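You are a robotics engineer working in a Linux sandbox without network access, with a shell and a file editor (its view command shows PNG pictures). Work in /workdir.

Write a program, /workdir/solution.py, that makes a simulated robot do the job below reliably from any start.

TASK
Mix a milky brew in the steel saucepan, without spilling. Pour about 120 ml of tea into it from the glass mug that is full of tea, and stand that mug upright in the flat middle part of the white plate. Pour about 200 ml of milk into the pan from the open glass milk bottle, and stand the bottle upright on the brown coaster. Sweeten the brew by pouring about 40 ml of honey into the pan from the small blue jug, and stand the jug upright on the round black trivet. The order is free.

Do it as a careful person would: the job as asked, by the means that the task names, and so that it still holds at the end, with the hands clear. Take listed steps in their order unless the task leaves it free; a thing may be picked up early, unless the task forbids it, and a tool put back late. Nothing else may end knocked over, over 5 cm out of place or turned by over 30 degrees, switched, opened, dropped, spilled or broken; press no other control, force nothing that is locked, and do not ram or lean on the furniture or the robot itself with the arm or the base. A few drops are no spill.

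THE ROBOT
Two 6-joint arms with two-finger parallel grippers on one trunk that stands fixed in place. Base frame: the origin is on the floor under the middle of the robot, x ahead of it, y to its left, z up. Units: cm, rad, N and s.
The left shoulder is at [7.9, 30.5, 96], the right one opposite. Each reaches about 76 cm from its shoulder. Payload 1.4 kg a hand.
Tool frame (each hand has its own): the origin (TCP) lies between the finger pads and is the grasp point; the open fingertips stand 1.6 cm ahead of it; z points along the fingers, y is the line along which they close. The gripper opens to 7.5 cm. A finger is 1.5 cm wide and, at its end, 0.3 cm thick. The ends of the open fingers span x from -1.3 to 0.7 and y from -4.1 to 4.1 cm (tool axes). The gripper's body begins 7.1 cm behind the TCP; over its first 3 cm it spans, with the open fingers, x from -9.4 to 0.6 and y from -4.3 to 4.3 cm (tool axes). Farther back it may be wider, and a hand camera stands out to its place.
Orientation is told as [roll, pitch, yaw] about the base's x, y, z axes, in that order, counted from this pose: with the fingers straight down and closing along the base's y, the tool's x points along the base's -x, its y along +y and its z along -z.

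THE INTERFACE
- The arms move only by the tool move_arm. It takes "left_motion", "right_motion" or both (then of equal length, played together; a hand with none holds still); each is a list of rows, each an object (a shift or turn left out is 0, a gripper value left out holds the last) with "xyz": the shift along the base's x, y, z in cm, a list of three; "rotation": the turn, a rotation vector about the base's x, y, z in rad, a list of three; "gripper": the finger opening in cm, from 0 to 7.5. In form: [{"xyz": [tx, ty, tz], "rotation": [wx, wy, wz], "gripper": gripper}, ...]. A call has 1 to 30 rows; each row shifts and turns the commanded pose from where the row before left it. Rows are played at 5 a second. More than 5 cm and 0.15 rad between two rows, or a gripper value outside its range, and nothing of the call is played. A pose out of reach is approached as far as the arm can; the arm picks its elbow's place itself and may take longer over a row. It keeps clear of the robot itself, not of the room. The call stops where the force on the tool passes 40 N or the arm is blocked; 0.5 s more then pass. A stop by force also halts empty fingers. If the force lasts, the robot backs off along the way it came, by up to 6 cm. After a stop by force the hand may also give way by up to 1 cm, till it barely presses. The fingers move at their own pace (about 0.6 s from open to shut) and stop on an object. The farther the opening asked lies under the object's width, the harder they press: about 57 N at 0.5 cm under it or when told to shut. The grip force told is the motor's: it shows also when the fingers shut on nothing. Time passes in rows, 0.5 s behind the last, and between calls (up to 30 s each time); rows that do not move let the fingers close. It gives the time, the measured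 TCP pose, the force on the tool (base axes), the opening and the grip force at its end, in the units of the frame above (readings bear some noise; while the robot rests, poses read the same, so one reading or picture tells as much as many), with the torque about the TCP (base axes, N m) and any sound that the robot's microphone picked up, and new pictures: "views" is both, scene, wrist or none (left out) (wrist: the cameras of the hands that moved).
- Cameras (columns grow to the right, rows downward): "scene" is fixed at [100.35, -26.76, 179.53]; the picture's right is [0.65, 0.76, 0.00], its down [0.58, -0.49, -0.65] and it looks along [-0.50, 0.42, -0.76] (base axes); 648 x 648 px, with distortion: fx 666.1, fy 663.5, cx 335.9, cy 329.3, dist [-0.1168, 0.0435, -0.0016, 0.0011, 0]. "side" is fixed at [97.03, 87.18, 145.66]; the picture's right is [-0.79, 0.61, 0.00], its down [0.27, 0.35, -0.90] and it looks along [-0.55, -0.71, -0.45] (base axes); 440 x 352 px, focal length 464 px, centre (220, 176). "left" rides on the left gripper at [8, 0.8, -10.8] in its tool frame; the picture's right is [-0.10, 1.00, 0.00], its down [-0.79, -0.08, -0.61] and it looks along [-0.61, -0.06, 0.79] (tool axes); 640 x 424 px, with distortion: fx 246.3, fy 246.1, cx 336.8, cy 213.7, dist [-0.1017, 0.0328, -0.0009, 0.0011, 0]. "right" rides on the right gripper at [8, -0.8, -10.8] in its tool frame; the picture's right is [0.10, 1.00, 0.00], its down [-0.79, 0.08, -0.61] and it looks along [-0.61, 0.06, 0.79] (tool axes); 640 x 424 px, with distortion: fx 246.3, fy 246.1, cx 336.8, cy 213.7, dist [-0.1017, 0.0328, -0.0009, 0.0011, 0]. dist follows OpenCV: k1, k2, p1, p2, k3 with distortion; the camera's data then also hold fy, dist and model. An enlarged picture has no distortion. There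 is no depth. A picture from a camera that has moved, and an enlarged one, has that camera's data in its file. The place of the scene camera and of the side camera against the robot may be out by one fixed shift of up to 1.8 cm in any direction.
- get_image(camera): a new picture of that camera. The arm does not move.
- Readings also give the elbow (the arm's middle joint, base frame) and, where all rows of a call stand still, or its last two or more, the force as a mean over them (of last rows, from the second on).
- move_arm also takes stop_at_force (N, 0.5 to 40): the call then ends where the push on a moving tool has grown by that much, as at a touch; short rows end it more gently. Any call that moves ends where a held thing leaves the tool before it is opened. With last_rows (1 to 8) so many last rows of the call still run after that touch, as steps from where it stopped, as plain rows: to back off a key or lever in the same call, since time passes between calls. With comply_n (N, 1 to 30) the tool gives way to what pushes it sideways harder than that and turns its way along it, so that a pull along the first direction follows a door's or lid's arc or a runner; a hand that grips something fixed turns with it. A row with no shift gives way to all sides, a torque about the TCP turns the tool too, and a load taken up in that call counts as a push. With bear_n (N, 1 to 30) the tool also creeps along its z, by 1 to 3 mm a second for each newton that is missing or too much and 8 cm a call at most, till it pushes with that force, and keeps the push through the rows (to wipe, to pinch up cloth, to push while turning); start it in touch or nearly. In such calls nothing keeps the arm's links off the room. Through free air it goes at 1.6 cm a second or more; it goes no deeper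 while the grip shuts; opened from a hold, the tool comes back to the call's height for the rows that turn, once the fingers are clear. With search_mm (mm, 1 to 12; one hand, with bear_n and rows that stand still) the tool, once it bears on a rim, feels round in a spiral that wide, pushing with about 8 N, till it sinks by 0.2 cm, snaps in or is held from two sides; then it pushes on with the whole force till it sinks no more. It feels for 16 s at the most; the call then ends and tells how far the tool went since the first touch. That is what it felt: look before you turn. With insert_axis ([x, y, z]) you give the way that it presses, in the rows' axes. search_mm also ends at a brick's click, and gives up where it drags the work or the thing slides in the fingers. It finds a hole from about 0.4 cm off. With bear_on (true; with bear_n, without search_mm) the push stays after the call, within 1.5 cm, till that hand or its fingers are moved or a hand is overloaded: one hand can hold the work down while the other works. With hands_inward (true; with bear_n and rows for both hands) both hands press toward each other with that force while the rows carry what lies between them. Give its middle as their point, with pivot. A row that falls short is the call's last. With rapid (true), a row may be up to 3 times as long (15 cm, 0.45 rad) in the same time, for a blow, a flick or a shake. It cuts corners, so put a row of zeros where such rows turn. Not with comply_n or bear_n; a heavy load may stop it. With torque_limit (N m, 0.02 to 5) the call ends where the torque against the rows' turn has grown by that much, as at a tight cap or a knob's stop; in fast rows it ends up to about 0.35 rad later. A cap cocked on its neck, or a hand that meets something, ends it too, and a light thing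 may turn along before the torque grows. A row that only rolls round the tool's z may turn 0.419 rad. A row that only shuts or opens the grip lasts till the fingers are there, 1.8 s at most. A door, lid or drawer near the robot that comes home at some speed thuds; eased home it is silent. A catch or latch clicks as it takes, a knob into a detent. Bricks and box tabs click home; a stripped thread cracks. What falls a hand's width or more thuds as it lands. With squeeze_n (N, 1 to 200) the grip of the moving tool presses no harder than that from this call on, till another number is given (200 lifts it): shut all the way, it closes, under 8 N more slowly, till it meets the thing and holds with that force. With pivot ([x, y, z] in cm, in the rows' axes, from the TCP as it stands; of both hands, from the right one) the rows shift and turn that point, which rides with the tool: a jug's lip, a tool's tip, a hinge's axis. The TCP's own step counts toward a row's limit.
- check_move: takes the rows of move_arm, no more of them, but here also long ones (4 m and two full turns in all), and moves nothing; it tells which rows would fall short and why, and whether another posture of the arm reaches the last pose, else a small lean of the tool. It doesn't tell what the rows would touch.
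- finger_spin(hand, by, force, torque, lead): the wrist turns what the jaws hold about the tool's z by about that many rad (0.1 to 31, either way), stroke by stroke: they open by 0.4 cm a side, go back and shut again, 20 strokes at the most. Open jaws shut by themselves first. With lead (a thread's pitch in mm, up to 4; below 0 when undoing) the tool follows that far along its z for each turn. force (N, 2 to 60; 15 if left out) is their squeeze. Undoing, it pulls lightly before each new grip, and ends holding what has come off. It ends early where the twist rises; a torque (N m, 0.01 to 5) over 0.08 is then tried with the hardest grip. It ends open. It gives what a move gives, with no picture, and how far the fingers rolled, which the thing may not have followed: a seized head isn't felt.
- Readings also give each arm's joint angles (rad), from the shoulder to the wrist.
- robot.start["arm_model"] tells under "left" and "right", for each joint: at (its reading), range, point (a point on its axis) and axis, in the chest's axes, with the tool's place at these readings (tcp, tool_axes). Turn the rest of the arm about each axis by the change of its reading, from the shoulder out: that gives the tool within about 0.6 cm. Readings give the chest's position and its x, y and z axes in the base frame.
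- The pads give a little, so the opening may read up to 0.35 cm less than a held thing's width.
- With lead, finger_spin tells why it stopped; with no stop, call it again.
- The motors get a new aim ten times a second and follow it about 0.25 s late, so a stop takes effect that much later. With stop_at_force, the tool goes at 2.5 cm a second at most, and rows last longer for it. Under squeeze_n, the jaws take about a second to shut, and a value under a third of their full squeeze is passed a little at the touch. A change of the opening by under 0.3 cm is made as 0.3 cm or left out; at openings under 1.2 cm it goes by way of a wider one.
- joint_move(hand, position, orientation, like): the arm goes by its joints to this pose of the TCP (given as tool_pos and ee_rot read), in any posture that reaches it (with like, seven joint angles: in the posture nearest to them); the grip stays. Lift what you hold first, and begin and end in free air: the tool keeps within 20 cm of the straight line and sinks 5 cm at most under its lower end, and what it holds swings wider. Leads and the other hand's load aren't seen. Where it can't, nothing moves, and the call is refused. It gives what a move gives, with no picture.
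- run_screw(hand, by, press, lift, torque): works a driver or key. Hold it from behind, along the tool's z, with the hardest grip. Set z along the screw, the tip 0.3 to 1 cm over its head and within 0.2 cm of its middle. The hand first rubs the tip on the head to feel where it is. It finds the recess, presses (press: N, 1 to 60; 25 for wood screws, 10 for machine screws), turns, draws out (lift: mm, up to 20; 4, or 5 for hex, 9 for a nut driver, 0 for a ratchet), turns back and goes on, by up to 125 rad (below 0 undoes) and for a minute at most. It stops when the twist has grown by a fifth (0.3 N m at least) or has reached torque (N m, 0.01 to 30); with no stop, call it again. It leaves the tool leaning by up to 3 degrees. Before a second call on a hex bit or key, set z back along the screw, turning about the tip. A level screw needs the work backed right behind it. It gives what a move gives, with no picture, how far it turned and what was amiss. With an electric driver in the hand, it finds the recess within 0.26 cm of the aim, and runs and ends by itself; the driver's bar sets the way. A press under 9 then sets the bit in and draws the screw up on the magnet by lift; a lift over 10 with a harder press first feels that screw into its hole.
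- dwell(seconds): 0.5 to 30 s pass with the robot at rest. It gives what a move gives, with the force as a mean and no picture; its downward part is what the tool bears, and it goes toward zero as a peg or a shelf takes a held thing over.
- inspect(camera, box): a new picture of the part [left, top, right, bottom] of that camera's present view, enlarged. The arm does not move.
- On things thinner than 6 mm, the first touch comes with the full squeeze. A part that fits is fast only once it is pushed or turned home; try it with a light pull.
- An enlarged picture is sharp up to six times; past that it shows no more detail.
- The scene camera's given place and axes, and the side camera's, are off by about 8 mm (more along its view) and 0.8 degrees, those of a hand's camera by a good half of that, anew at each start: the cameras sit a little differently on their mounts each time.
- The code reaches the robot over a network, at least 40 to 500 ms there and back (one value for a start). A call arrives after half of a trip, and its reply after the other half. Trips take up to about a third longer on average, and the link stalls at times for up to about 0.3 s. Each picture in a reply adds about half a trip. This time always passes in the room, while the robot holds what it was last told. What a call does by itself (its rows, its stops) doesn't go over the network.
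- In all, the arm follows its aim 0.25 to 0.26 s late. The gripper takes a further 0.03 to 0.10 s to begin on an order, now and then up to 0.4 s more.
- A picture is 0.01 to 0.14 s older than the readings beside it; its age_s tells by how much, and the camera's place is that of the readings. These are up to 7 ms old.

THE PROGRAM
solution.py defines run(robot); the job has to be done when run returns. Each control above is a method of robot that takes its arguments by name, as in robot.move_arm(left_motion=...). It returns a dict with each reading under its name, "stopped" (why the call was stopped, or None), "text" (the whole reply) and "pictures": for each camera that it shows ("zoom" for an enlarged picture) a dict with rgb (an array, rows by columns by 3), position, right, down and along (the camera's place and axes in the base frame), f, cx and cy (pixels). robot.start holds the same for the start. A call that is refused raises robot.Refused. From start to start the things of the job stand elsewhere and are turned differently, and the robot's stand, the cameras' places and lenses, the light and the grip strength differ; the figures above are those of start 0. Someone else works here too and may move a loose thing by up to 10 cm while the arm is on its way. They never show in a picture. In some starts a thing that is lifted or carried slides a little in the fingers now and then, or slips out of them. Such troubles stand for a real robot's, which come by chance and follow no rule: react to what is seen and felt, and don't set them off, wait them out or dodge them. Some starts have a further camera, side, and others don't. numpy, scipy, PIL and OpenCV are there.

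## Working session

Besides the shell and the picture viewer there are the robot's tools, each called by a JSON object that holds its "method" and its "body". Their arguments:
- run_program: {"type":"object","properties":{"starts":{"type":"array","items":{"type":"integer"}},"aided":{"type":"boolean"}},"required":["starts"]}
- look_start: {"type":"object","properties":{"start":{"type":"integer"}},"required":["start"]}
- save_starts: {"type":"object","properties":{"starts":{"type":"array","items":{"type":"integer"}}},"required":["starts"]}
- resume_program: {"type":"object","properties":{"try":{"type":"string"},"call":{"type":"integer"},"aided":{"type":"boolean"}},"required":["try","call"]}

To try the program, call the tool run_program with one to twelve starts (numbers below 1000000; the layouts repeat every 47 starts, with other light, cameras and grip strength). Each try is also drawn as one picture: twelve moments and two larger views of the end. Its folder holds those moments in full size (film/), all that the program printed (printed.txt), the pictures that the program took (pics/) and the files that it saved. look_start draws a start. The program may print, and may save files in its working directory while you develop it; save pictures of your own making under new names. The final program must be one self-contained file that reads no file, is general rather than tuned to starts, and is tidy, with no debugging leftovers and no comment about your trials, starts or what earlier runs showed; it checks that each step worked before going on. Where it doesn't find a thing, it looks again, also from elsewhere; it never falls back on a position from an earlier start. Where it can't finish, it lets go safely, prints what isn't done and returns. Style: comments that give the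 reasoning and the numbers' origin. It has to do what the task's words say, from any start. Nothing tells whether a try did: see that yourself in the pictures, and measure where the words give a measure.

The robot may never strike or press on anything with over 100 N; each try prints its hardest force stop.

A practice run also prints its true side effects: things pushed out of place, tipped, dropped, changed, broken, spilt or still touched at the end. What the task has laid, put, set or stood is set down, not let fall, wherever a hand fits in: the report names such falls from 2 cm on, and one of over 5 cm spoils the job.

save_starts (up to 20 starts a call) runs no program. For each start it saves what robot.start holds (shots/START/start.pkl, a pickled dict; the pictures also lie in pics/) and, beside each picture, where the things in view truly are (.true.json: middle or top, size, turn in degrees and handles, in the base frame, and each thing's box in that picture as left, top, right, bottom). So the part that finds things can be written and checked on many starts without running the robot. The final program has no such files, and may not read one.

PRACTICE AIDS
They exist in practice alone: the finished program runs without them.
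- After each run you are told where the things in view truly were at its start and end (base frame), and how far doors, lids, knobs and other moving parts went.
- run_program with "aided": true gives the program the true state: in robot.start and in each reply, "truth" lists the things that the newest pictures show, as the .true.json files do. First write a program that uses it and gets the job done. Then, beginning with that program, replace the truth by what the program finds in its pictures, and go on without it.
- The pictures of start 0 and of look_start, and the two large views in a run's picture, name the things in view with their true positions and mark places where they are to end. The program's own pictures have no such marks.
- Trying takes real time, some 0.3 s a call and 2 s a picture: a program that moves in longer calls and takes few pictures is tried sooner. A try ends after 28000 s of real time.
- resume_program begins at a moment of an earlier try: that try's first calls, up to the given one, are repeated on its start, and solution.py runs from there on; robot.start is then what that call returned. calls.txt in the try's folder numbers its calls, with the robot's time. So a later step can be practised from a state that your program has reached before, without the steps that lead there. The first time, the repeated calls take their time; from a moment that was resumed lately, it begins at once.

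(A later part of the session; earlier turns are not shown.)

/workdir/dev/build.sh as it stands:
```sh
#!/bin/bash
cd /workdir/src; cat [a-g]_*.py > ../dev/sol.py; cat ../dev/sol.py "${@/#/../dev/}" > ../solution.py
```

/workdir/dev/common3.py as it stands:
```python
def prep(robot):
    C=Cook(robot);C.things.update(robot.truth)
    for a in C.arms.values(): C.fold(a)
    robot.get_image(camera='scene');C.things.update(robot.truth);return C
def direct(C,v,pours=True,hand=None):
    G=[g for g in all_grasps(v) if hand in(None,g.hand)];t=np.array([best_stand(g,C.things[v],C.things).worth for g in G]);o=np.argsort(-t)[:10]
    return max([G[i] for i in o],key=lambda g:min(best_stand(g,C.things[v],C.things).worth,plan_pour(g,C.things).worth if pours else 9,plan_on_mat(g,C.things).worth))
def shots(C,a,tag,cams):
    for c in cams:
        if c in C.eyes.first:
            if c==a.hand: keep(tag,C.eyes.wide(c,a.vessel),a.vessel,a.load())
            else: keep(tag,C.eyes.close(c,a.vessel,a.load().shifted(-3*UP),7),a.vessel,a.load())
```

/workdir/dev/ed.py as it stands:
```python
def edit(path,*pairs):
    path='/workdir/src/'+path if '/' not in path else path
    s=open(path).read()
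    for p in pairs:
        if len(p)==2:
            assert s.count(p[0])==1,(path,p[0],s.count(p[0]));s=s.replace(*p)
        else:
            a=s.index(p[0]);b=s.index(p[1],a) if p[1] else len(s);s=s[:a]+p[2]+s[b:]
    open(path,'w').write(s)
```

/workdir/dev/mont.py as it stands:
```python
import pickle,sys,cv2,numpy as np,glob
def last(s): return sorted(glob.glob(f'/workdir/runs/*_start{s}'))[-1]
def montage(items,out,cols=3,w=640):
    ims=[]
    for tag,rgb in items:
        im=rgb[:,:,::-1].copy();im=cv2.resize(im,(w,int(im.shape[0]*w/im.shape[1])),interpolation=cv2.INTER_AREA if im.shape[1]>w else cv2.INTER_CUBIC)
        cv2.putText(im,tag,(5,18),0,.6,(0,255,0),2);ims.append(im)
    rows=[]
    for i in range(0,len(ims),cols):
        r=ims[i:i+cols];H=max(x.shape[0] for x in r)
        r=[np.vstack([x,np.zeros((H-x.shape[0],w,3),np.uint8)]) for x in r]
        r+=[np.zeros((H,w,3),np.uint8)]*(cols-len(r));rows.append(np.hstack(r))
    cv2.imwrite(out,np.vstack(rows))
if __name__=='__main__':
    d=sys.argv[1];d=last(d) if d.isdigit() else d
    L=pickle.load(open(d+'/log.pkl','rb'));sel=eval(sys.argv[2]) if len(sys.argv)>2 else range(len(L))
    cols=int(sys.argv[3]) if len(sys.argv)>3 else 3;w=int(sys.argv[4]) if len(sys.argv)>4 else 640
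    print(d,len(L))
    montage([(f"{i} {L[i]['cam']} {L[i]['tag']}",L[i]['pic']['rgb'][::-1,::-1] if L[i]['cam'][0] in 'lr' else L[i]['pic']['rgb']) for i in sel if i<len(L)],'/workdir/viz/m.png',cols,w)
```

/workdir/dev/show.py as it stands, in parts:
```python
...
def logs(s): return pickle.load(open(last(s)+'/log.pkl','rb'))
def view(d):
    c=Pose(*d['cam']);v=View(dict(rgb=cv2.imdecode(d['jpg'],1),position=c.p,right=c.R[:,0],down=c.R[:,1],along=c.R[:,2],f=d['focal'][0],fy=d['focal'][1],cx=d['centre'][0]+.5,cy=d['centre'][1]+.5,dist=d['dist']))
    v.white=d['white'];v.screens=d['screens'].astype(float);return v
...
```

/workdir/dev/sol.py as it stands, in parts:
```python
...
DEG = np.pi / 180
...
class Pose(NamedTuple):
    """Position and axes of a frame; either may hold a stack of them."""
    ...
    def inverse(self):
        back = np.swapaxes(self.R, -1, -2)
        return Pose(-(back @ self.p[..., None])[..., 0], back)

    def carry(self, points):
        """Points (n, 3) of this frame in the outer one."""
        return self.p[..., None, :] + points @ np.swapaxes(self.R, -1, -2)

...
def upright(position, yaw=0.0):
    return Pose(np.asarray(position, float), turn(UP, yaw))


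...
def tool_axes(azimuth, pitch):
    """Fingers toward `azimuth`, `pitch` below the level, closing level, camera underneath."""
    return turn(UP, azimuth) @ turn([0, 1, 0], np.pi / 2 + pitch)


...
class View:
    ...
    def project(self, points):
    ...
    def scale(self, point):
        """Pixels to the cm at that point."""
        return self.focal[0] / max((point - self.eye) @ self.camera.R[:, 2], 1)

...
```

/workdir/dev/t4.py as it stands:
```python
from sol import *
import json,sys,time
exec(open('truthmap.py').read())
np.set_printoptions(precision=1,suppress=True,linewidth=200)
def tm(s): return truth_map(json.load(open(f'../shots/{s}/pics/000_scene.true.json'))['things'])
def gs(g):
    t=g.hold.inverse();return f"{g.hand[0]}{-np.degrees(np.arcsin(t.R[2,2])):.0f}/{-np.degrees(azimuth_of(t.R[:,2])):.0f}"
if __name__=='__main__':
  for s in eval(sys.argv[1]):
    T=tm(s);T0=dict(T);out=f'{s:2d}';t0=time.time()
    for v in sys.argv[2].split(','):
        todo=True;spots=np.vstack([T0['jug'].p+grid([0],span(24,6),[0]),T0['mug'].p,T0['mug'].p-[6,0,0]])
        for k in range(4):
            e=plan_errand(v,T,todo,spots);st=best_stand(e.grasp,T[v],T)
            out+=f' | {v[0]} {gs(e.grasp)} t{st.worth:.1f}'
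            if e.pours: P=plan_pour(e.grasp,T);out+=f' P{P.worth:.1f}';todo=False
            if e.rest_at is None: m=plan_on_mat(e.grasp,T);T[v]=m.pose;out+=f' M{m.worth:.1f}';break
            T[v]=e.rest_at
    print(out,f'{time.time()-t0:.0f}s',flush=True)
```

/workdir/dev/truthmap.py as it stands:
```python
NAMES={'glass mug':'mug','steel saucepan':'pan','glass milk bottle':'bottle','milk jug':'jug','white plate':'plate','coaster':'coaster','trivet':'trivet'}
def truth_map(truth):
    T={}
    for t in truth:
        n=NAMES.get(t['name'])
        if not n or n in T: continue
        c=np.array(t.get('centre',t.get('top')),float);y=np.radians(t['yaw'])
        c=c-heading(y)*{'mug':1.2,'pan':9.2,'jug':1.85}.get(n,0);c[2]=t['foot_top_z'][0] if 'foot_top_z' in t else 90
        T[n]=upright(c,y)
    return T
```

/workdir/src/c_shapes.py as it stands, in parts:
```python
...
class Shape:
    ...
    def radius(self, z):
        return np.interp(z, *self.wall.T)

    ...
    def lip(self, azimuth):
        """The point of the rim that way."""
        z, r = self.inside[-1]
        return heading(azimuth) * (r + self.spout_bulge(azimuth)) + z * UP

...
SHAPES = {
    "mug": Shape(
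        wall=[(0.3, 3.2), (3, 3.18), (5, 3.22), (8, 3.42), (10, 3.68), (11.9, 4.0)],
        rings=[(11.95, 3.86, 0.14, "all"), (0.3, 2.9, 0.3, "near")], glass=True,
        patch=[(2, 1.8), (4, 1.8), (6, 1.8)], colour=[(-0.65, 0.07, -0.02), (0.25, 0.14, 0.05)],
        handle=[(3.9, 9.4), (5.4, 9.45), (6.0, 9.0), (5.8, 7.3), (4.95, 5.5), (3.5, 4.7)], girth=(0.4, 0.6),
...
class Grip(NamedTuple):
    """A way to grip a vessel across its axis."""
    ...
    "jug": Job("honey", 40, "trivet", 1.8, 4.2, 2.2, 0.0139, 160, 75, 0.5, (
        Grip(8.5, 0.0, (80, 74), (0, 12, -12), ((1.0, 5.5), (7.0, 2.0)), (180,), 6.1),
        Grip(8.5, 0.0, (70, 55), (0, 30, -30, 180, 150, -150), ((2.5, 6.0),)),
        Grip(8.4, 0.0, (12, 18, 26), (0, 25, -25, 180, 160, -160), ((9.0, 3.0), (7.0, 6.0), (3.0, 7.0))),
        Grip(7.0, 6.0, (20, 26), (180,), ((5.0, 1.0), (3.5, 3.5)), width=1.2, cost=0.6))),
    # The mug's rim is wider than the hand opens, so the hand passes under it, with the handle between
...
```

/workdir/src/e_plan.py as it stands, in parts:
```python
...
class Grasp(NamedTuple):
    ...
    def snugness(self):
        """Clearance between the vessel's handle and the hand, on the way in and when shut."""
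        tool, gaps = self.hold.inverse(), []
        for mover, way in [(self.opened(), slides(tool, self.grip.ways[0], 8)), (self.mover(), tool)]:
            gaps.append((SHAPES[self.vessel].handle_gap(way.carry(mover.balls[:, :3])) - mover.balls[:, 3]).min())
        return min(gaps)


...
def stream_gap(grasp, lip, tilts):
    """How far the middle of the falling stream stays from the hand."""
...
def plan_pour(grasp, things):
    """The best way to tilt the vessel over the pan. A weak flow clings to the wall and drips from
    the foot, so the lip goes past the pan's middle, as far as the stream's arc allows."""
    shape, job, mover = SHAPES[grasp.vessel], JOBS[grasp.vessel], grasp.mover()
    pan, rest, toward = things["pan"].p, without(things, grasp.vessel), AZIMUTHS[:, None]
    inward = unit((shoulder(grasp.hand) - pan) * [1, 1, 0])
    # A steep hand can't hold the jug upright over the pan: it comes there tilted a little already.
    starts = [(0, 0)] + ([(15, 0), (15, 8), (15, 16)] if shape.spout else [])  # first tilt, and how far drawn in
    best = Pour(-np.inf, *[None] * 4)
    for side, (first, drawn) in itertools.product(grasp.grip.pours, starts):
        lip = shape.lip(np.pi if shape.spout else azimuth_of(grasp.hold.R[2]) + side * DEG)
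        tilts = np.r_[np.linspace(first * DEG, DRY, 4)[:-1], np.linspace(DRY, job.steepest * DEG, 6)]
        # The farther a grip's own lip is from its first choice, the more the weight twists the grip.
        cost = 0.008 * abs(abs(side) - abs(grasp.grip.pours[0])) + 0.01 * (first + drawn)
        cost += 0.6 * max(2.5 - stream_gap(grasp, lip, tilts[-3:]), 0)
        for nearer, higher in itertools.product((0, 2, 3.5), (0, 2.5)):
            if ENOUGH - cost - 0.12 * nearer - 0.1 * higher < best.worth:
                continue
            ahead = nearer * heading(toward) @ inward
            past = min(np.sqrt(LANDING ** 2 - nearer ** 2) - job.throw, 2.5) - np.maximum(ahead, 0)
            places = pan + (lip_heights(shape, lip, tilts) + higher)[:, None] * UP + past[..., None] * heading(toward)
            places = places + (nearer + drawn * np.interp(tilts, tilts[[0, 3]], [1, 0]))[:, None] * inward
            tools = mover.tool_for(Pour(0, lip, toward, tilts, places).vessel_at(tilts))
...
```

```bash
cd /workdir/dev; sed -i 's/^def say(\*a): .*/def say(*a,**k): print(*a,file=OUT[0],**k);print(*a)/' spy.py; ./build.sh spy.py common3.py p7.py; grep -v "^   #" ../runs/019_start0/out.txt | head -20; python3 show.py 0 "" 4 400
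```

```text
leg left (8.5, 0.0, (80, 74)) 1.4 True
travel room 2.8
seen [-0.33  0.04 -0.56] [4.83 3.53] 1.06
seen [-0.25  0.1  -0.48] [4.93 4.09] 1.06
seen [-0.36 -0.09 -0.12] [4.29 3.85] 0.94
seen [-0.28 -0.08 -0.21] [3.84 5.25] 0.84
hold [[-0.09 -0.07  0.33]
 [-0.53 -0.28  0.06]] 0.81
borne 4.00588110580428
borne 6.959504020994422
hold [[ 0.07  0.1  -0.05]
 [ 0.81  0.09  0.05]] 0.84
held 6.24 ([40.5, 23.4, 99.0], 64.0, 11) [40.09 22.32 93.51] 4.969018651220368
travel room 2.3
first 14.999999999999998 ([44.7, 26.6, 107.5], 0.0, 21)
Traceback (most recent call last):
  File "solution.py", line 1363, in run
    try: (globals().get('main') or _run)(Spy(robot))
         ~~~~~~~~~~~~~~~~~~~~~~~~~~~~~~~^^^^^^^^^^^^
  File "solution.py", line 1398, in main
```

View /workdir/viz/m.png

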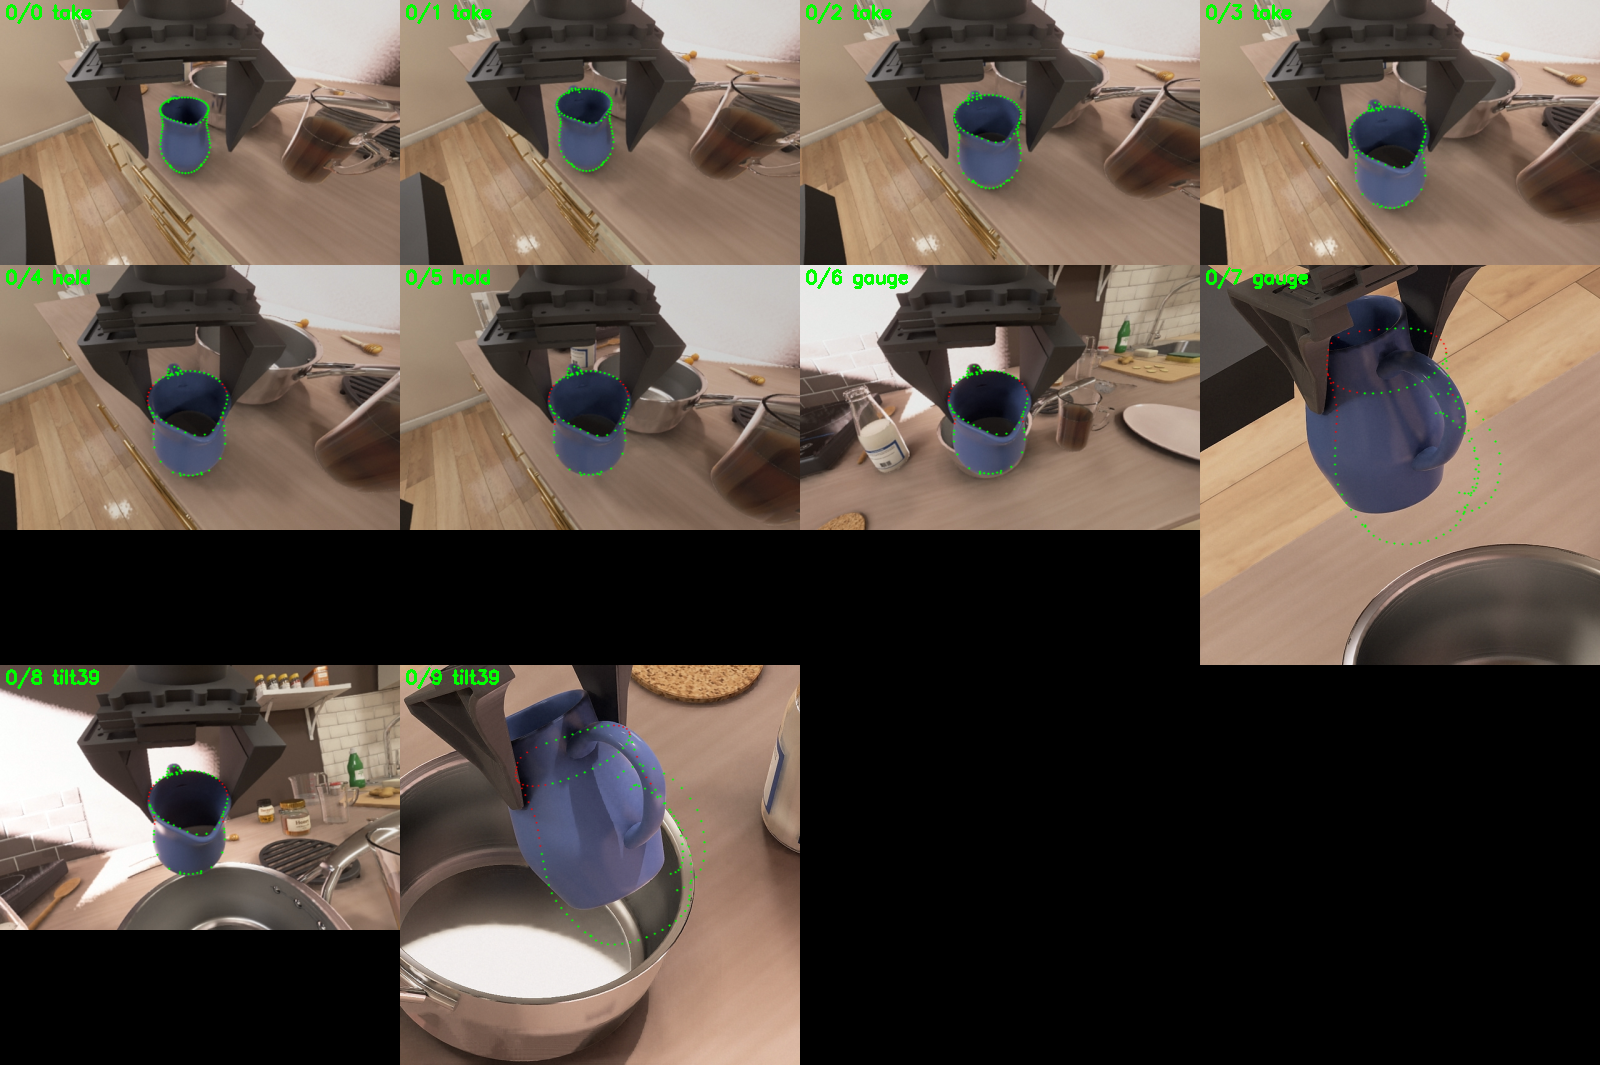

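{"method": "run_program", "body": {"starts": [0,11], "aided": true}}

```text
start 0: the program ran to its end; ended at 71 s after 30 calls; force stops 0; side effects: none; picture: runs/020_start0/film.png
truly, at the start (base frame, cm): glass mug middle [51.1, 5.9, 96.1], turned -135.0 degrees; steel saucepan middle [57.0, 16.0, 96.2], turned -90.0 degrees; white plate top [44.9, -16.2, 90.8], turned -97.0 degrees; glass milk bottle middle [61.6, 47.4, 99.4], turned 92.0 degrees; coaster top [46.0, 52.7, 90.6], turned -179.0 degrees; milk jug middle [40.3, 22.8, 95.0], turned 63.0 degrees; trivet top [70.0, 2.0, 91.8], turned -90.0 degrees; teaspoon middle [45.0, -40.0, 90.7], turned 0.0 degrees; white plate middle [44.9, -16.2, 91.0], turned -97.0 degrees; coaster middle [46.0, 52.7, 90.3], turned -179.0 degrees; tea cupboard drawer middle [59.2, -37.5, 77.9], slid to 0.0 (shut 0.0, open 47.5); top drawer unit drawer middle [59.1, 25.0, 77.9], slid to 0.0 (shut 0.0, open 47.5); tea strainer middle [66.5, -25.0, 92.4], turned 82.0 degrees; second drawer unit drawer middle [59.1, 25.0, 63.5], slid to 0.0 (shut 0.0, open 47.5); ginger slice middle [69.8, -49.2, 91.7], turned -90.0 degrees; ginger slice middle [68.2, -53.7, 91.7], turned -43.0 degrees
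truly, at the end (base frame, cm): glass mug middle [51.1, 5.9, 96.1], turned -135.0 degrees; steel saucepan middle [57.0, 16.0, 96.2], turned -90.0 degrees; white plate top [44.9, -16.2, 90.8], turned -97.0 degrees; glass milk bottle middle [61.6, 47.4, 99.4], turned 92.0 degrees; coaster top [46.0, 52.7, 90.6], turned -179.0 degrees; milk jug middle [42.9, 25.2, 95.0], turned 51.0 degrees; trivet top [70.0, 2.0, 91.8], turned -90.0 degrees; coaster middle [46.0, 52.7, 90.3], turned -179.0 degrees; top drawer unit drawer middle [59.1, 25.0, 77.9], slid to 0.0 (shut 0.0, open 47.5); teaspoon middle [45.0, -40.0, 90.7], turned 0.0 degrees; trivet middle [70.0, 2.0, 90.9], turned -90.0 degrees; white plate middle [44.9, -16.2, 91.0], turned -97.0 degrees
truly, parts that move: tea cupboard drawer slides from 0 (shut) to 475 (open) mm: 0 at the start, 0 to 0 on the way, 0 at the end; top drawer unit drawer slides from 0 (shut) to 475 (open) mm: 0 at the start, 0 to 0 on the way, 0 at the end; second drawer unit drawer slides from 0 (shut) to 475 (open) mm: 0 at the start, 0 to 0 on the way, 0 at the end
leg left (8.5, 0.0, (80, 74)) 1.4 True
held 6.16 ([40.8, 23.4, 99.4], 64.0, 11) [40.44 22.33 93.87] 5.551123596422337
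Traceback (most recent call last):
  File "solution.py", line 1156, in drive
    self.step_through(Pose(np.stack([np.interp(at, run, column) for column in path.p.T], -1),
    ~~~~~~~~~~~~~~~~~^^^^^^^^^^^^^^^^^^^^^^^^^^^^^^^^^^^^^^^^^^^^^^^^^^^^^^^^^^^^^^^^^^^^^^^^
  File "solution.py", line 1142, in step_through
    self.play(rows)
    ~~~~~~~~~^^^^^^
  File "solution.py", line 1131, in play
    raise Trouble(f"the {self.hand} arm was stopped: {reply['stopped']}")
<run_path>.Trouble: the left arm was stopped: stopped in row 8 (left hand): the held thing left the tool; the commanded pose is now the measured one

start 11: the program ran to its end; ended at 167 s after 102 calls; force stops 0; side effects: milk jug broken; spilled 90 ml or g; milk jug was dropped, not set down; something was spilt; picture: runs/020_start11/film.png
truly, at the start (base frame, cm): glass mug middle [56.1, 10.9, 96.1], turned -135.0 degrees; steel saucepan middle [62.0, 21.0, 96.2], turned -90.0 degrees; white plate top [51.6, -16.3, 90.8], turned 12.0 degrees; glass milk bottle middle [59.0, 49.0, 99.4], turned 93.0 degrees; coaster top [45.1, 47.2, 90.6], turned -106.0 degrees; milk jug middle [43.4, 30.5, 95.0], turned -81.0 degrees; trivet top [75.0, 7.0, 91.8], turned -90.0 degrees; teaspoon middle [50.0, -35.0, 90.7], turned 0.0 degrees; white plate middle [51.6, -16.3, 91.0], turned 12.0 degrees; coaster middle [45.1, 47.2, 90.3], turned -106.0 degrees; tea cupboard drawer middle [64.2, -32.5, 77.9], slid to 0.0 (shut 0.0, open 47.5); top drawer unit drawer middle [64.1, 30.0, 77.9], slid to 0.0 (shut 0.0, open 47.5); second drawer unit drawer middle [64.1, 30.0, 63.5], slid to 0.0 (shut 0.0, open 47.5); tea strainer middle [71.5, -20.0, 92.4], turned 82.0 degrees
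truly, at the end (base frame, cm): glass mug middle [56.1, 10.9, 96.1], turned -135.0 degrees; steel saucepan middle [62.0, 21.0, 96.2], turned -90.0 degrees; white plate top [51.6, -16.3, 90.8], turned 12.0 degrees; glass milk bottle middle [59.0, 49.0, 99.4], turned 93.0 degrees; coaster top [45.1, 47.2, 90.6], turned -106.0 degrees; milk jug middle [824.5, -2169.1, -6002.7], turned 92.0 degrees; trivet top [75.0, 7.0, 91.8], turned -90.0 degrees; coaster middle [45.1, 47.2, 90.3], turned -106.0 degrees; white plate middle [51.6, -16.3, 91.0], turned 12.0 degrees; trivet middle [75.0, 7.0, 90.9], turned -90.0 degrees
truly, parts that move: tea cupboard drawer slides from 0 (shut) to 475 (open) mm: 0 at the start, 0 to 0 on the way, 0 at the end; top drawer unit drawer slides from 0 (shut) to 475 (open) mm: 0 at the start, 0 to 0 on the way, 0 at the end; second drawer unit drawer slides from 0 (shut) to 475 (open) mm: 0 at the start, 0 to 0 on the way, 0 at the end
leg left (8.5, 0.0, (80, 74)) -0.1 True
held 6.08 ([43.8, 29.8, 98.9], -81.0, 12) [44.23 30.67 93.75] 8.597871180624487
first 14.999999999999998 ([49.4, 30.1, 106.8], 0.0, 18)
39 73.8 39.3 41; 43 76.2 41.7 44; 47 78.5 45.7 47; 51 80.9 49.7 51; 55 83.3 54.0 56; 59 85.7 57.6 59; 63 88.1 62.0 63; 
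put [43.11 20.33 90.  ] -80 ([42.3, 20.7, 95.0], -80.0, 0)
leg right (7.0, 6.0, (20, 26)) 0.4 False
held 1.21 ([42.8, 19.2, 97.3], -79.0, 24) [42.37 22.09 93.01] 0.4370837407925371
Traceback (most recent call last):
  File "solution.py", line 1156, in drive
    self.step_through(Pose(np.stack([np.interp(at, run, column) for column in path.p.T], -1),
    ~~~~~~~~~~~~~~~~~^^^^^^^^^^^^^^^^^^^^^^^^^^^^^^^^^^^^^^^^^^^^^^^^^^^^^^^^^^^^^^^^^^^^^^^^
  File "solution.py", line 1142, in step_through
    self.play(rows)
    ~~~~~~~~~^^^^^^
  File "solution.py", line 1131, in play
    raise Trouble(f"the {self.hand} arm was stopped: {reply['stopped']}")
<run_path>.Trouble: the right arm was stopped: stopped in row 10 (right hand): the held thing left the tool; the commanded pose is now the measured one
```

```bash
cd /workdir/dev; tail -n 22 ../runs/020_start0/out.txt | head -0; grep "^   #" ../runs/020_start0/out.txt | tail -8 | cut -c1-230; echo; grep -n "^   #\|hold\|^ \[" ../runs/020_start11/out.txt | sed -n '22,95p' | cut -c1-150 | awk 'NR<32 || NR>58'; python3 - <<'E'
from show import *
L,V=logs(0);print(L[-1][2]['text'][:900])
E
```

```text
   #19 t=54.1 left n=4 [38.09 19.56 98.82] F [-5.  -0.3 -2.2] w 7.5 0.0 
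   #21 t=56.6 left n=6 [39.84 21.66 98.24] F [-3.9 -0.6 -2.5] w 7.5 0.1 
   #23 t=58.7 left n=4 [40.1  21.74 97.96] F [ 4.8 -0.8  1.3] w 7.5 0.0 
   #24 t=60.3 left n=4 [39.75 21.81 98.3 ] F [ 4.6 -0.5  1.7] w 7.5 0.0 
   #25 t=62.1 left n=4 [39.74 21.83 98.32] F [ 3.7 -2.8  1.8] w 6.16 57.2 
   #27 t=64.4 left n=5 [39.55 21.73 98.49] F [ 1.1  0.3 -4.3] w 6.16 56.5 
   #28 t=67.2 left n=10 [ 39.83  21.86 102.24] F [ 9.6 -1.9  0.1] w 6.16 57.2 
   #30 t=71.0 left n=15 [ 41.72  24.57 107.04] F [-0.2 -0.4  0.5] w 0.0 40.2 stopped in row 8 (left hand): the held thing left the tool; the commanded pose is now the measured one stopped in row 8 (left hand): the held thing left 

29:   #29 t=60.5 left n=10 [ 43.64  31.93 102.24] F [-1.4 -0.8 -5.5] w 6.08 51.7 
31:hold [[ 0.04 -0.18 -0.02]
32: [-0.75  0.01 -0.05]] 0.99
35:   #31 t=65.2 left n=19 [ 47.28  30.22 110.29] F [-3.8  1.2 -6.3] w 6.08 51.9 
36:   #32 t=66.5 left n=4 [ 47.32  30.18 109.97] F [-5.5  0.6 -8.4] w 6.08 52.1 
38:   #35 t=70.1 left n=14 [ 63.04  30.37 110.23] F [-12.9  -0.7 -10.4] w 6.08 51.8 
39:   #36 t=71.7 left n=5 [ 63.31  30.21 109.47] F [-7.3 -0.8 -5.9] w 6.08 51.9 
40:   #37 t=73.0 left n=4 [ 63.23  30.19 109.06] F [ 1.4  0.4 -3.7] w 6.08 52.4 
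41:   #38 t=73.8 left n=1 [ 63.23  30.19 109.06] F [ 1.2  0.1 -1.5] w 6.08 52.1 
43:   #41 t=76.2 left n=8 [ 63.32  30.22 107.57] F [ 3.4  0.6 -3.4] w 6.08 51.9 
45:   #44 t=78.5 left n=8 [ 63.25  30.24 107.37] F [ 6.7  0.9 -2. ] w 6.08 51.7 
47:   #47 t=80.9 left n=8 [ 63.13  30.21 107.08] F [ 6.3 -0.1 -2.2] w 6.08 51.6 
49:   #50 t=83.3 left n=8 [ 62.97  30.22 106.66] F [ 6.1  0.  -1.9] w 6.08 51.9 
51:   #53 t=85.7 left n=8 [ 62.81  30.23 106.41] F [ 5.8 -0.1 -2.3] w 6.08 51.6 
53:   #56 t=88.1 left n=8 [ 62.59  30.16 106.04] F [ 5.  -0.2 -1.1] w 6.08 51.6 
55:   #59 t=90.1 left n=6 [ 62.97  30.14 108.52] F [-10.3  -0.1  -9.3] w 6.02 48.9 
56:   #64 t=97.5 left n=15 [ 47.7   30.19 109.69] F [ 5.2 -0.6 -0.1] w 6.02 49.0 
57:hold [[-0.72 -0.26 -0.11]
58: [-0.74 -0.81 -0.2 ]] 0.83
60:   #68 t=102.3 left n=19 [ 42.13  23.55 102.22] F [ 5.8 -0.1  0. ] w 6.02 48.6 
61:   #69 t=104.5 left n=8 [ 43.    20.9  100.28] F [ 0.9  0.9 -2. ] w 6.02 49.3 
62:   #70 t=105.8 left n=4 [42.9  20.9  99.64] F [-1.5  0.9 -2.4] w 6.02 48.8 
63:   #71 t=108.2 left n=9 [42.91 20.9  98.97] F [4.2 0.6 4.9] w 6.02 49.3 
65:   #72 t=110.6 left n=9 [42.68 20.93 98.9 ] F [ 0.4  1.3 10.4] w 6.02 48.5 
67:   #73 t=112.7 left n=8 [42.68 20.99 99.  ] F [1.9 1.  1.6] w 6.02 48.6 
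68:   #74 t=115.1 left n=4 [42.68 21.01 99.  ] F [-0.5  0.9 -0.4] w 7.5 0.0 
69:   #75 t=117.9 left n=11 [ 39.76  27.12 100.76] F [ 3.8 -0.1  1.8] w 7.5 0.1 
73:   #77 t=120.9 left n=11 [ 29.85  26.63 113.79] F [-1.5  1.9 -5.4] w 7.5 0.2 
74:   #78 t=125.0 left n=18 [ 11.24  49.53 100.17] F [1.5 1.4 1.9] w 7.5 0.1 
75:   #79 t=126.4 left n=4 [ 11.23  49.52 100.17] F [1.5 0.8 0.7] w 7.5 0.0 
77:   #81 t=135.9 right n=18 [ 29.68 -26.72 113.56] F [ 1.8 -1.1 -1.9] w 7.5 0.2 
time_s: 71.0
left_tool_pos: [41.72, 24.57, 107.04]
left_ee_rot: [-0.04, -0.403, 0.323]
left_contact_force: [-0.2, -0.4, 0.5]
left_torque: [0.01, -0.04, 0.03]
left_grip_width: 0.0
left_grasp_force: 40.2
left_joint angles: [0.166, 0.204, 0.0, 1.237, 1.321, 1.719, 0.452]
left_elbow: [13.29, 28.77, 121.8]
right_tool_pos: [11.29, -49.45, 100.12]
right_ee_rot: [0.0, -0.007, -1.306]
right_contact_force: [0.0, 0.1, 0.6]
right_torque: [-0.02, -0.01, -0.01]
right_grip_width: 7.5
right_grasp_force: 0.1
right_joint angles: [-1.306, -0.105, 0.0, 1.84, 1.4, 1.571, 0.0]
right_elbow: [5.8, -29.3, 122.29]
left joints allow a turn about the tool's z of: [2.618, -1.571]
chest position: [0.0, -0.0, 96.01]
chest axes: [[1.0, 0.0, 0.0], [0.0, 1.0, 0.0], [0.0, 0.0, 1.0]]
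stopped in row 8 (left hand): the held thing left the tool; the commanded pose is now the measured one
```

```bash
cd /workdir/dev; python3 show.py 11 "?" | cut -c1-1200; python3 show.py 11 "[5,6,8,12,14,16,18,20,22,24,25,32,33,34]" 5 320 x
```

```text
[(0, 'take', 'jug'), (1, 'take', 'jug'), (2, 'take', 'jug'), (3, 'take', 'jug'), (4, 'hold', 'jug'), (5, 'hold', 'jug'), (6, 'gauge', 'jug'), (7, 'gauge', 'jug'), (8, 'tilt39', 'jug'), (9, 'tilt39', 'jug'), (10, 'tilt43', 'jug'), (11, 'tilt43', 'jug'), (12, 'tilt47', 'jug'), (13, 'tilt47', 'jug'), (14, 'tilt51', 'jug'), (15, 'tilt51', 'jug'), (16, 'tilt55', 'jug'), (17, 'tilt55', 'jug'), (18, 'tilt59', 'jug'), (19, 'tilt59', 'jug'), (20, 'tilt63', 'jug'), (21, 'tilt63', 'jug'), (22, 'back', 'jug'), (23, 'back', 'jug'), (24, 'back', 'jug'), (25, 'gauge', 'jug'), (26, 'gauge', 'jug'), (27, 'hold', 'jug'), (28, 'take', 'jug'), (29, 'take', 'jug'), (30, 'take', 'jug'), (31, 'take', 'jug'), (32, 'hold', 'jug'), (33, 'hold', 'jug')]
```

View /workdir/viz/m.png

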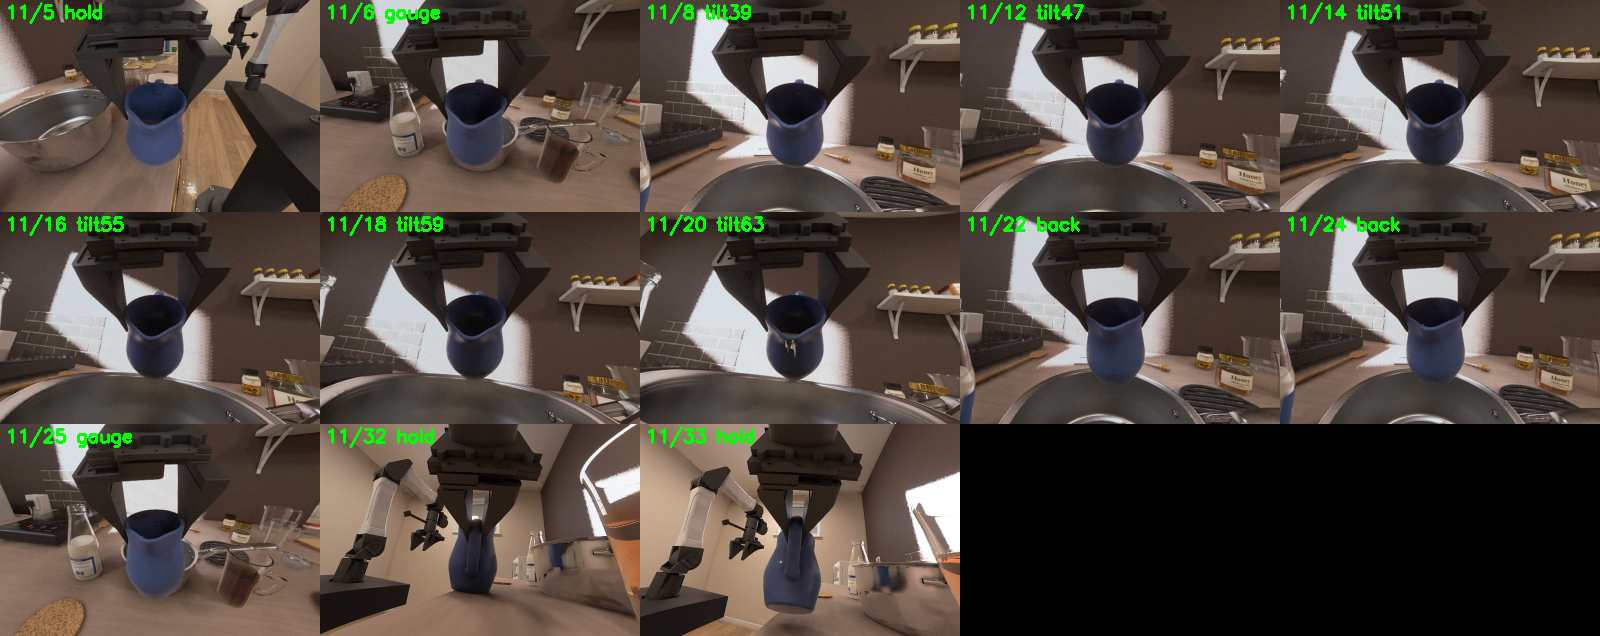

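```bash
cd /workdir/dev; cat > z.py <<'E'
from show import *
from mont import montage
def crop(d,pt,half,gam=.55,w=300):
    v=view(d);p=Pose(*d['pose']).carry(np.array([pt],float))[0];u=v.project(p);h=half*v.scale(p)
    M=np.array([[2*h/w,0,u[0]-h],[0,2*h/w,u[1]-h]])
    im=cv2.warpAffine(v.rgb,M,(w,w),flags=cv2.WARP_INVERSE_MAP|cv2.INTER_CUBIC);im=(255*(im/255.)**gam).astype(np.uint8)
    return im[::-1,::-1].copy() if v.camera.R[2,1]>0.05 or d['dist'] is not None and v.size[0]==640 else im
if __name__=='__main__':
    items=[]
    for a in sys.argv[4:]:
        s,idx=a.split(':');L,V=logs(s)
        items+=[(f"{s[-3:]}/{i} {V[i]['tag']}",crop(V[i],eval(sys.argv[1]),float(sys.argv[2]),float(sys.argv[3]))) for i in eval(idx)]
    montage(items,'/workdir/viz/m.png',5,300)
E
python3 z.py "(-1.5,0,8.5)" 5.5 .45 "11:[0,2,3,5,6,8,14,16,18,20,21,7]" "019_start0:[4,6,8]"
```

```text
(no output)
```

View /workdir/viz/m.png

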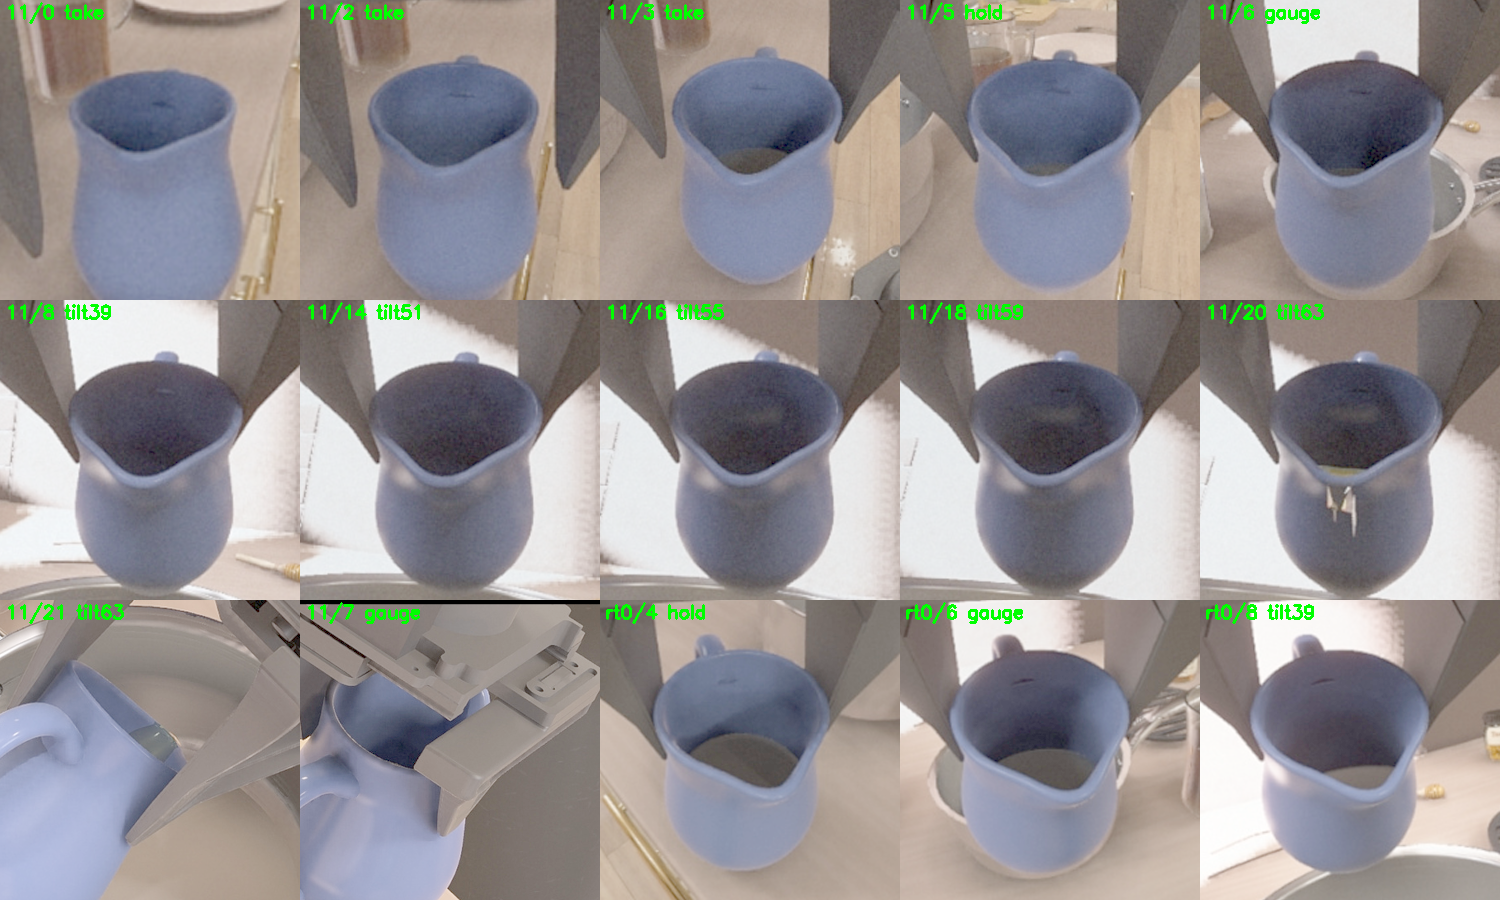

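```bash
cd /workdir/dev; export OMP_NUM_THREADS=1 OPENBLAS_NUM_THREADS=1; cp -r ../src /tmp/src_steep; cat > t16.py <<'E'
from t4 import *
for h,short in ((5.6,.5),(6,.5),(6,.8),(6.4,.8)):
  for pitch in (18,26,32):
    row=[]
    for handle in (60,70,80):
        g=Grip(h,short,(pitch,),(handle,),((8.5,2.0),),(90,),2*SHAPES['jug'].radius(h-.6))
        tool = Pose(np.array([-short, 0, h]), tool_axes(0, pitch * DEG));G=Grasp('left','jug',g,tool.inverse() @ upright(np.zeros(3), handle * DEG))
        row+=[G.snugness(),stream_gap(G,SHAPES['jug'].lip(np.pi),np.radians([45,60,75]))]
    print(h,short,pitch,round(g.width,2),np.array(row))
E
python3 t16.py; python3 - <<'E'
from ed import edit
edit('c_shapes.py',("        Grip(8.5, 0.0, (80, 74)","        Grip(8.5, 0.0, (70, 55)","        Grip(6.0, 0.6, (26, 32), (70, -70, 60, -60), ((8.5, 2.0), (7.5, 0.5)), (180,), 6.8),\n"),
("(3.0, 7.0))),\n        Grip(7.0, 6.0, (20, 26), (180,), ((5.0, 1.0), (3.5, 3.5)), width=1.2, cost=0.6))),","(3.0, 7.0))))),"),
("Grip(8.4, 0.0, (12, 18, 26)","Grip(8.6, 0.6, (10, 18, 26)"))
edit('e_plan.py',("starts = [(0, 0)] + ([(15, 0), (15, 8), (15, 16)] if shape.spout else [])","starts = [(0, 0)]"),("0.6 * max(2.5 - stream_gap","0.3 * max(2.5 - stream_gap"))
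E
./build.sh; (timeout 560 python3 t4.py "range(0,24)" jug > /tmp/a.txt &  timeout 560 python3 t4.py "range(24,47)" jug > /tmp/b.txt; wait); cat /tmp/a.txt /tmp/b.txt | sed 's/ | j / | /g'
```

```text
5.6 0.5 18 7.04 [ 1.4 -0.1  0.9 -0.1  0.6  0.6]
5.6 0.5 26 7.04 [ 1.3 -0.3  0.9 -0.4  0.3  0.1]
5.6 0.5 32 7.04 [ 1.2 -0.3  0.6 -0.1  0.  -0.2]
6 0.5 18 6.88 [ 1.1 -0.2  0.6 -0.1  0.2  0.5]
6 0.5 26 6.88 [ 1.  -0.2  0.5 -0.2  0.2  0.2]
6 0.5 32 6.88 [ 1.  -0.4  0.5 -0.1 -0.   0. ]
6 0.8 18 6.88 [ 1.4 -0.4  0.9  0.1  0.4  0.6]
6 0.8 26 6.88 [ 1.3 -0.   0.8 -0.2  0.3  0.5]
6 0.8 32 6.88 [ 1.2 -0.1  0.7 -0.1  0.3  0.2]
6.4 0.8 18 6.72 [ 1.3 -0.3  0.7  0.2  0.2  0.4]
6.4 0.8 26 6.72 [ 1.1 -0.4  0.5  0.   0.   0.3]
6.4 0.8 32 6.72 [ 1.  -0.2  0.5 -0.2  0.   0.2]
 0 | l32/70 t2.2 P1.2 | r18/25 t2.1 M1.9 12s
 1 | l32/-70 t2.1 P1.2 | r18/-160 t2.2 M1.4 10s
 2 | l32/70 t2.1 P1.2 | r18/-25 t2.2 M2.1 13s
 3 | l32/70 t1.1 P1.2 | r18/-25 t2.2 M2.2 15s
 4 | l26/70 t2.0 P1.1 M-0.3 7s
 5 | l32/-70 t2.2 P1.2 | r18/-160 t2.1 M2.1 14s
 6 | l32/70 t2.0 P1.2 | r18/-25 t2.1 M1.9 13s
 7 | l32/70 t2.1 P1.2 | r18/-25 t2.1 M2.1 14s
 8 | r32/70 t2.1 P1.2 | r18/25 t2.0 M2.1 14s
 9 | l32/70 t2.1 P1.2 | r18/-0 t2.2 M1.3 14s
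10 | r26/60 t2.2 | l32/70 t2.0 P1.2 | r18/-25 t2.2 M2.1 23s
11 | l26/-70 t2.1 P1.1 M-0.3 7s
12 | l32/-70 t2.2 P1.2 | r10/-25 t0.7 M0.2 14s
13 | l32/70 t2.1 P1.2 | r18/25 t2.1 M1.9 14s
14 | l32/-70 t2.2 P1.2 | r18/-160 t2.1 M0.9 14s
15 | l32/-70 t2.1 P1.2 | r18/-160 t2.1 M1.9 12s
16 | l32/-70 t2.2 P1.2 | r18/-160 t2.2 M2.1 12s
17 | r32/-70 t2.0 P1.2 | r18/-25 t2.1 M2.1 13s
18 | l32/-70 t2.1 P1.2 | r18/-160 t2.2 M0.9 16s
19 | l32/70 t2.1 P1.2 | r18/-25 t2.1 M1.9 14s
20 | l32/-70 t2.2 P1.2 | r18/-160 t2.1 M2.1 14s
21 | l32/-70 t2.2 P1.2 | r18/-160 t2.1 M1.9 12s
22 | l32/-70 t2.1 P1.2 | r18/-160 t2.1 M1.9 13s
23 | l32/-70 t2.2 P1.2 | r18/-160 t2.2 M2.1 14s
24 | l32/70 t2.1 P1.2 | r18/-0 t2.2 M2.1 12s
25 | r32/-70 t2.0 P1.2 | r18/-25 t2.1 M2.1 13s
26 | l32/-70 t2.2 P1.2 | r18/-160 t2.1 M1.9 12s
27 | l32/70 t2.1 P1.2 | r18/25 t2.1 M1.9 12s
28 | r26/-70 t2.0 P1.1 M1.3 9s
29 | l32/-70 t2.2 P1.2 | r18/-160 t2.1 M2.1 14s
30 | l32/-70 t2.1 P1.2 | r18/-160 t1.9 M1.3 14s
31 | l32/-70 t2.1 P1.2 | r18/-160 t1.9 M1.3 13s
32 | l32/-70 t2.2 P1.2 | r18/-160 t2.1 M2.1 13s
33 | l32/-70 t2.0 P1.2 | r18/-160 t2.1 M1.3 13s
34 | l32/-70 t2.2 P1.2 | r18/-160 t2.1 M1.9 13s
35 | l26/70 t2.1 P1.1 M-0.3 8s
36 | l32/70 t2.1 P1.2 | r18/-25 t2.1 M2.1 13s
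37 | l32/-70 t2.2 P1.2 | r18/-160 t2.2 M2.1 14s
38 | l32/70 t2.1 P1.2 | r18/-25 t2.1 M2.1 13s
39 | r26/-70 t2.0 P1.1 M1.8 8s
40 | l32/-70 t2.1 P1.2 | r18/-160 t2.1 M1.9 12s
41 | l32/-70 t2.2 P1.2 | r10/-160 t0.9 M1.2 15s
42 | r26/-70 t2.0 P1.0 M1.3 9s
43 | l32/70 t2.1 P1.2 | r18/-0 t2.2 M1.3 14s
44 | l32/-60 t2.2 P1.1 | r10/-25 t0.8 M0.8 16s
45 | l70/180 t2.1 | l32/70 t2.0 P1.2 | r18/-25 t2.1 M1.9 23s
46 | r32/-70 t2.0 P1.2 | r18/-25 t2.1 M2.1 13s
```

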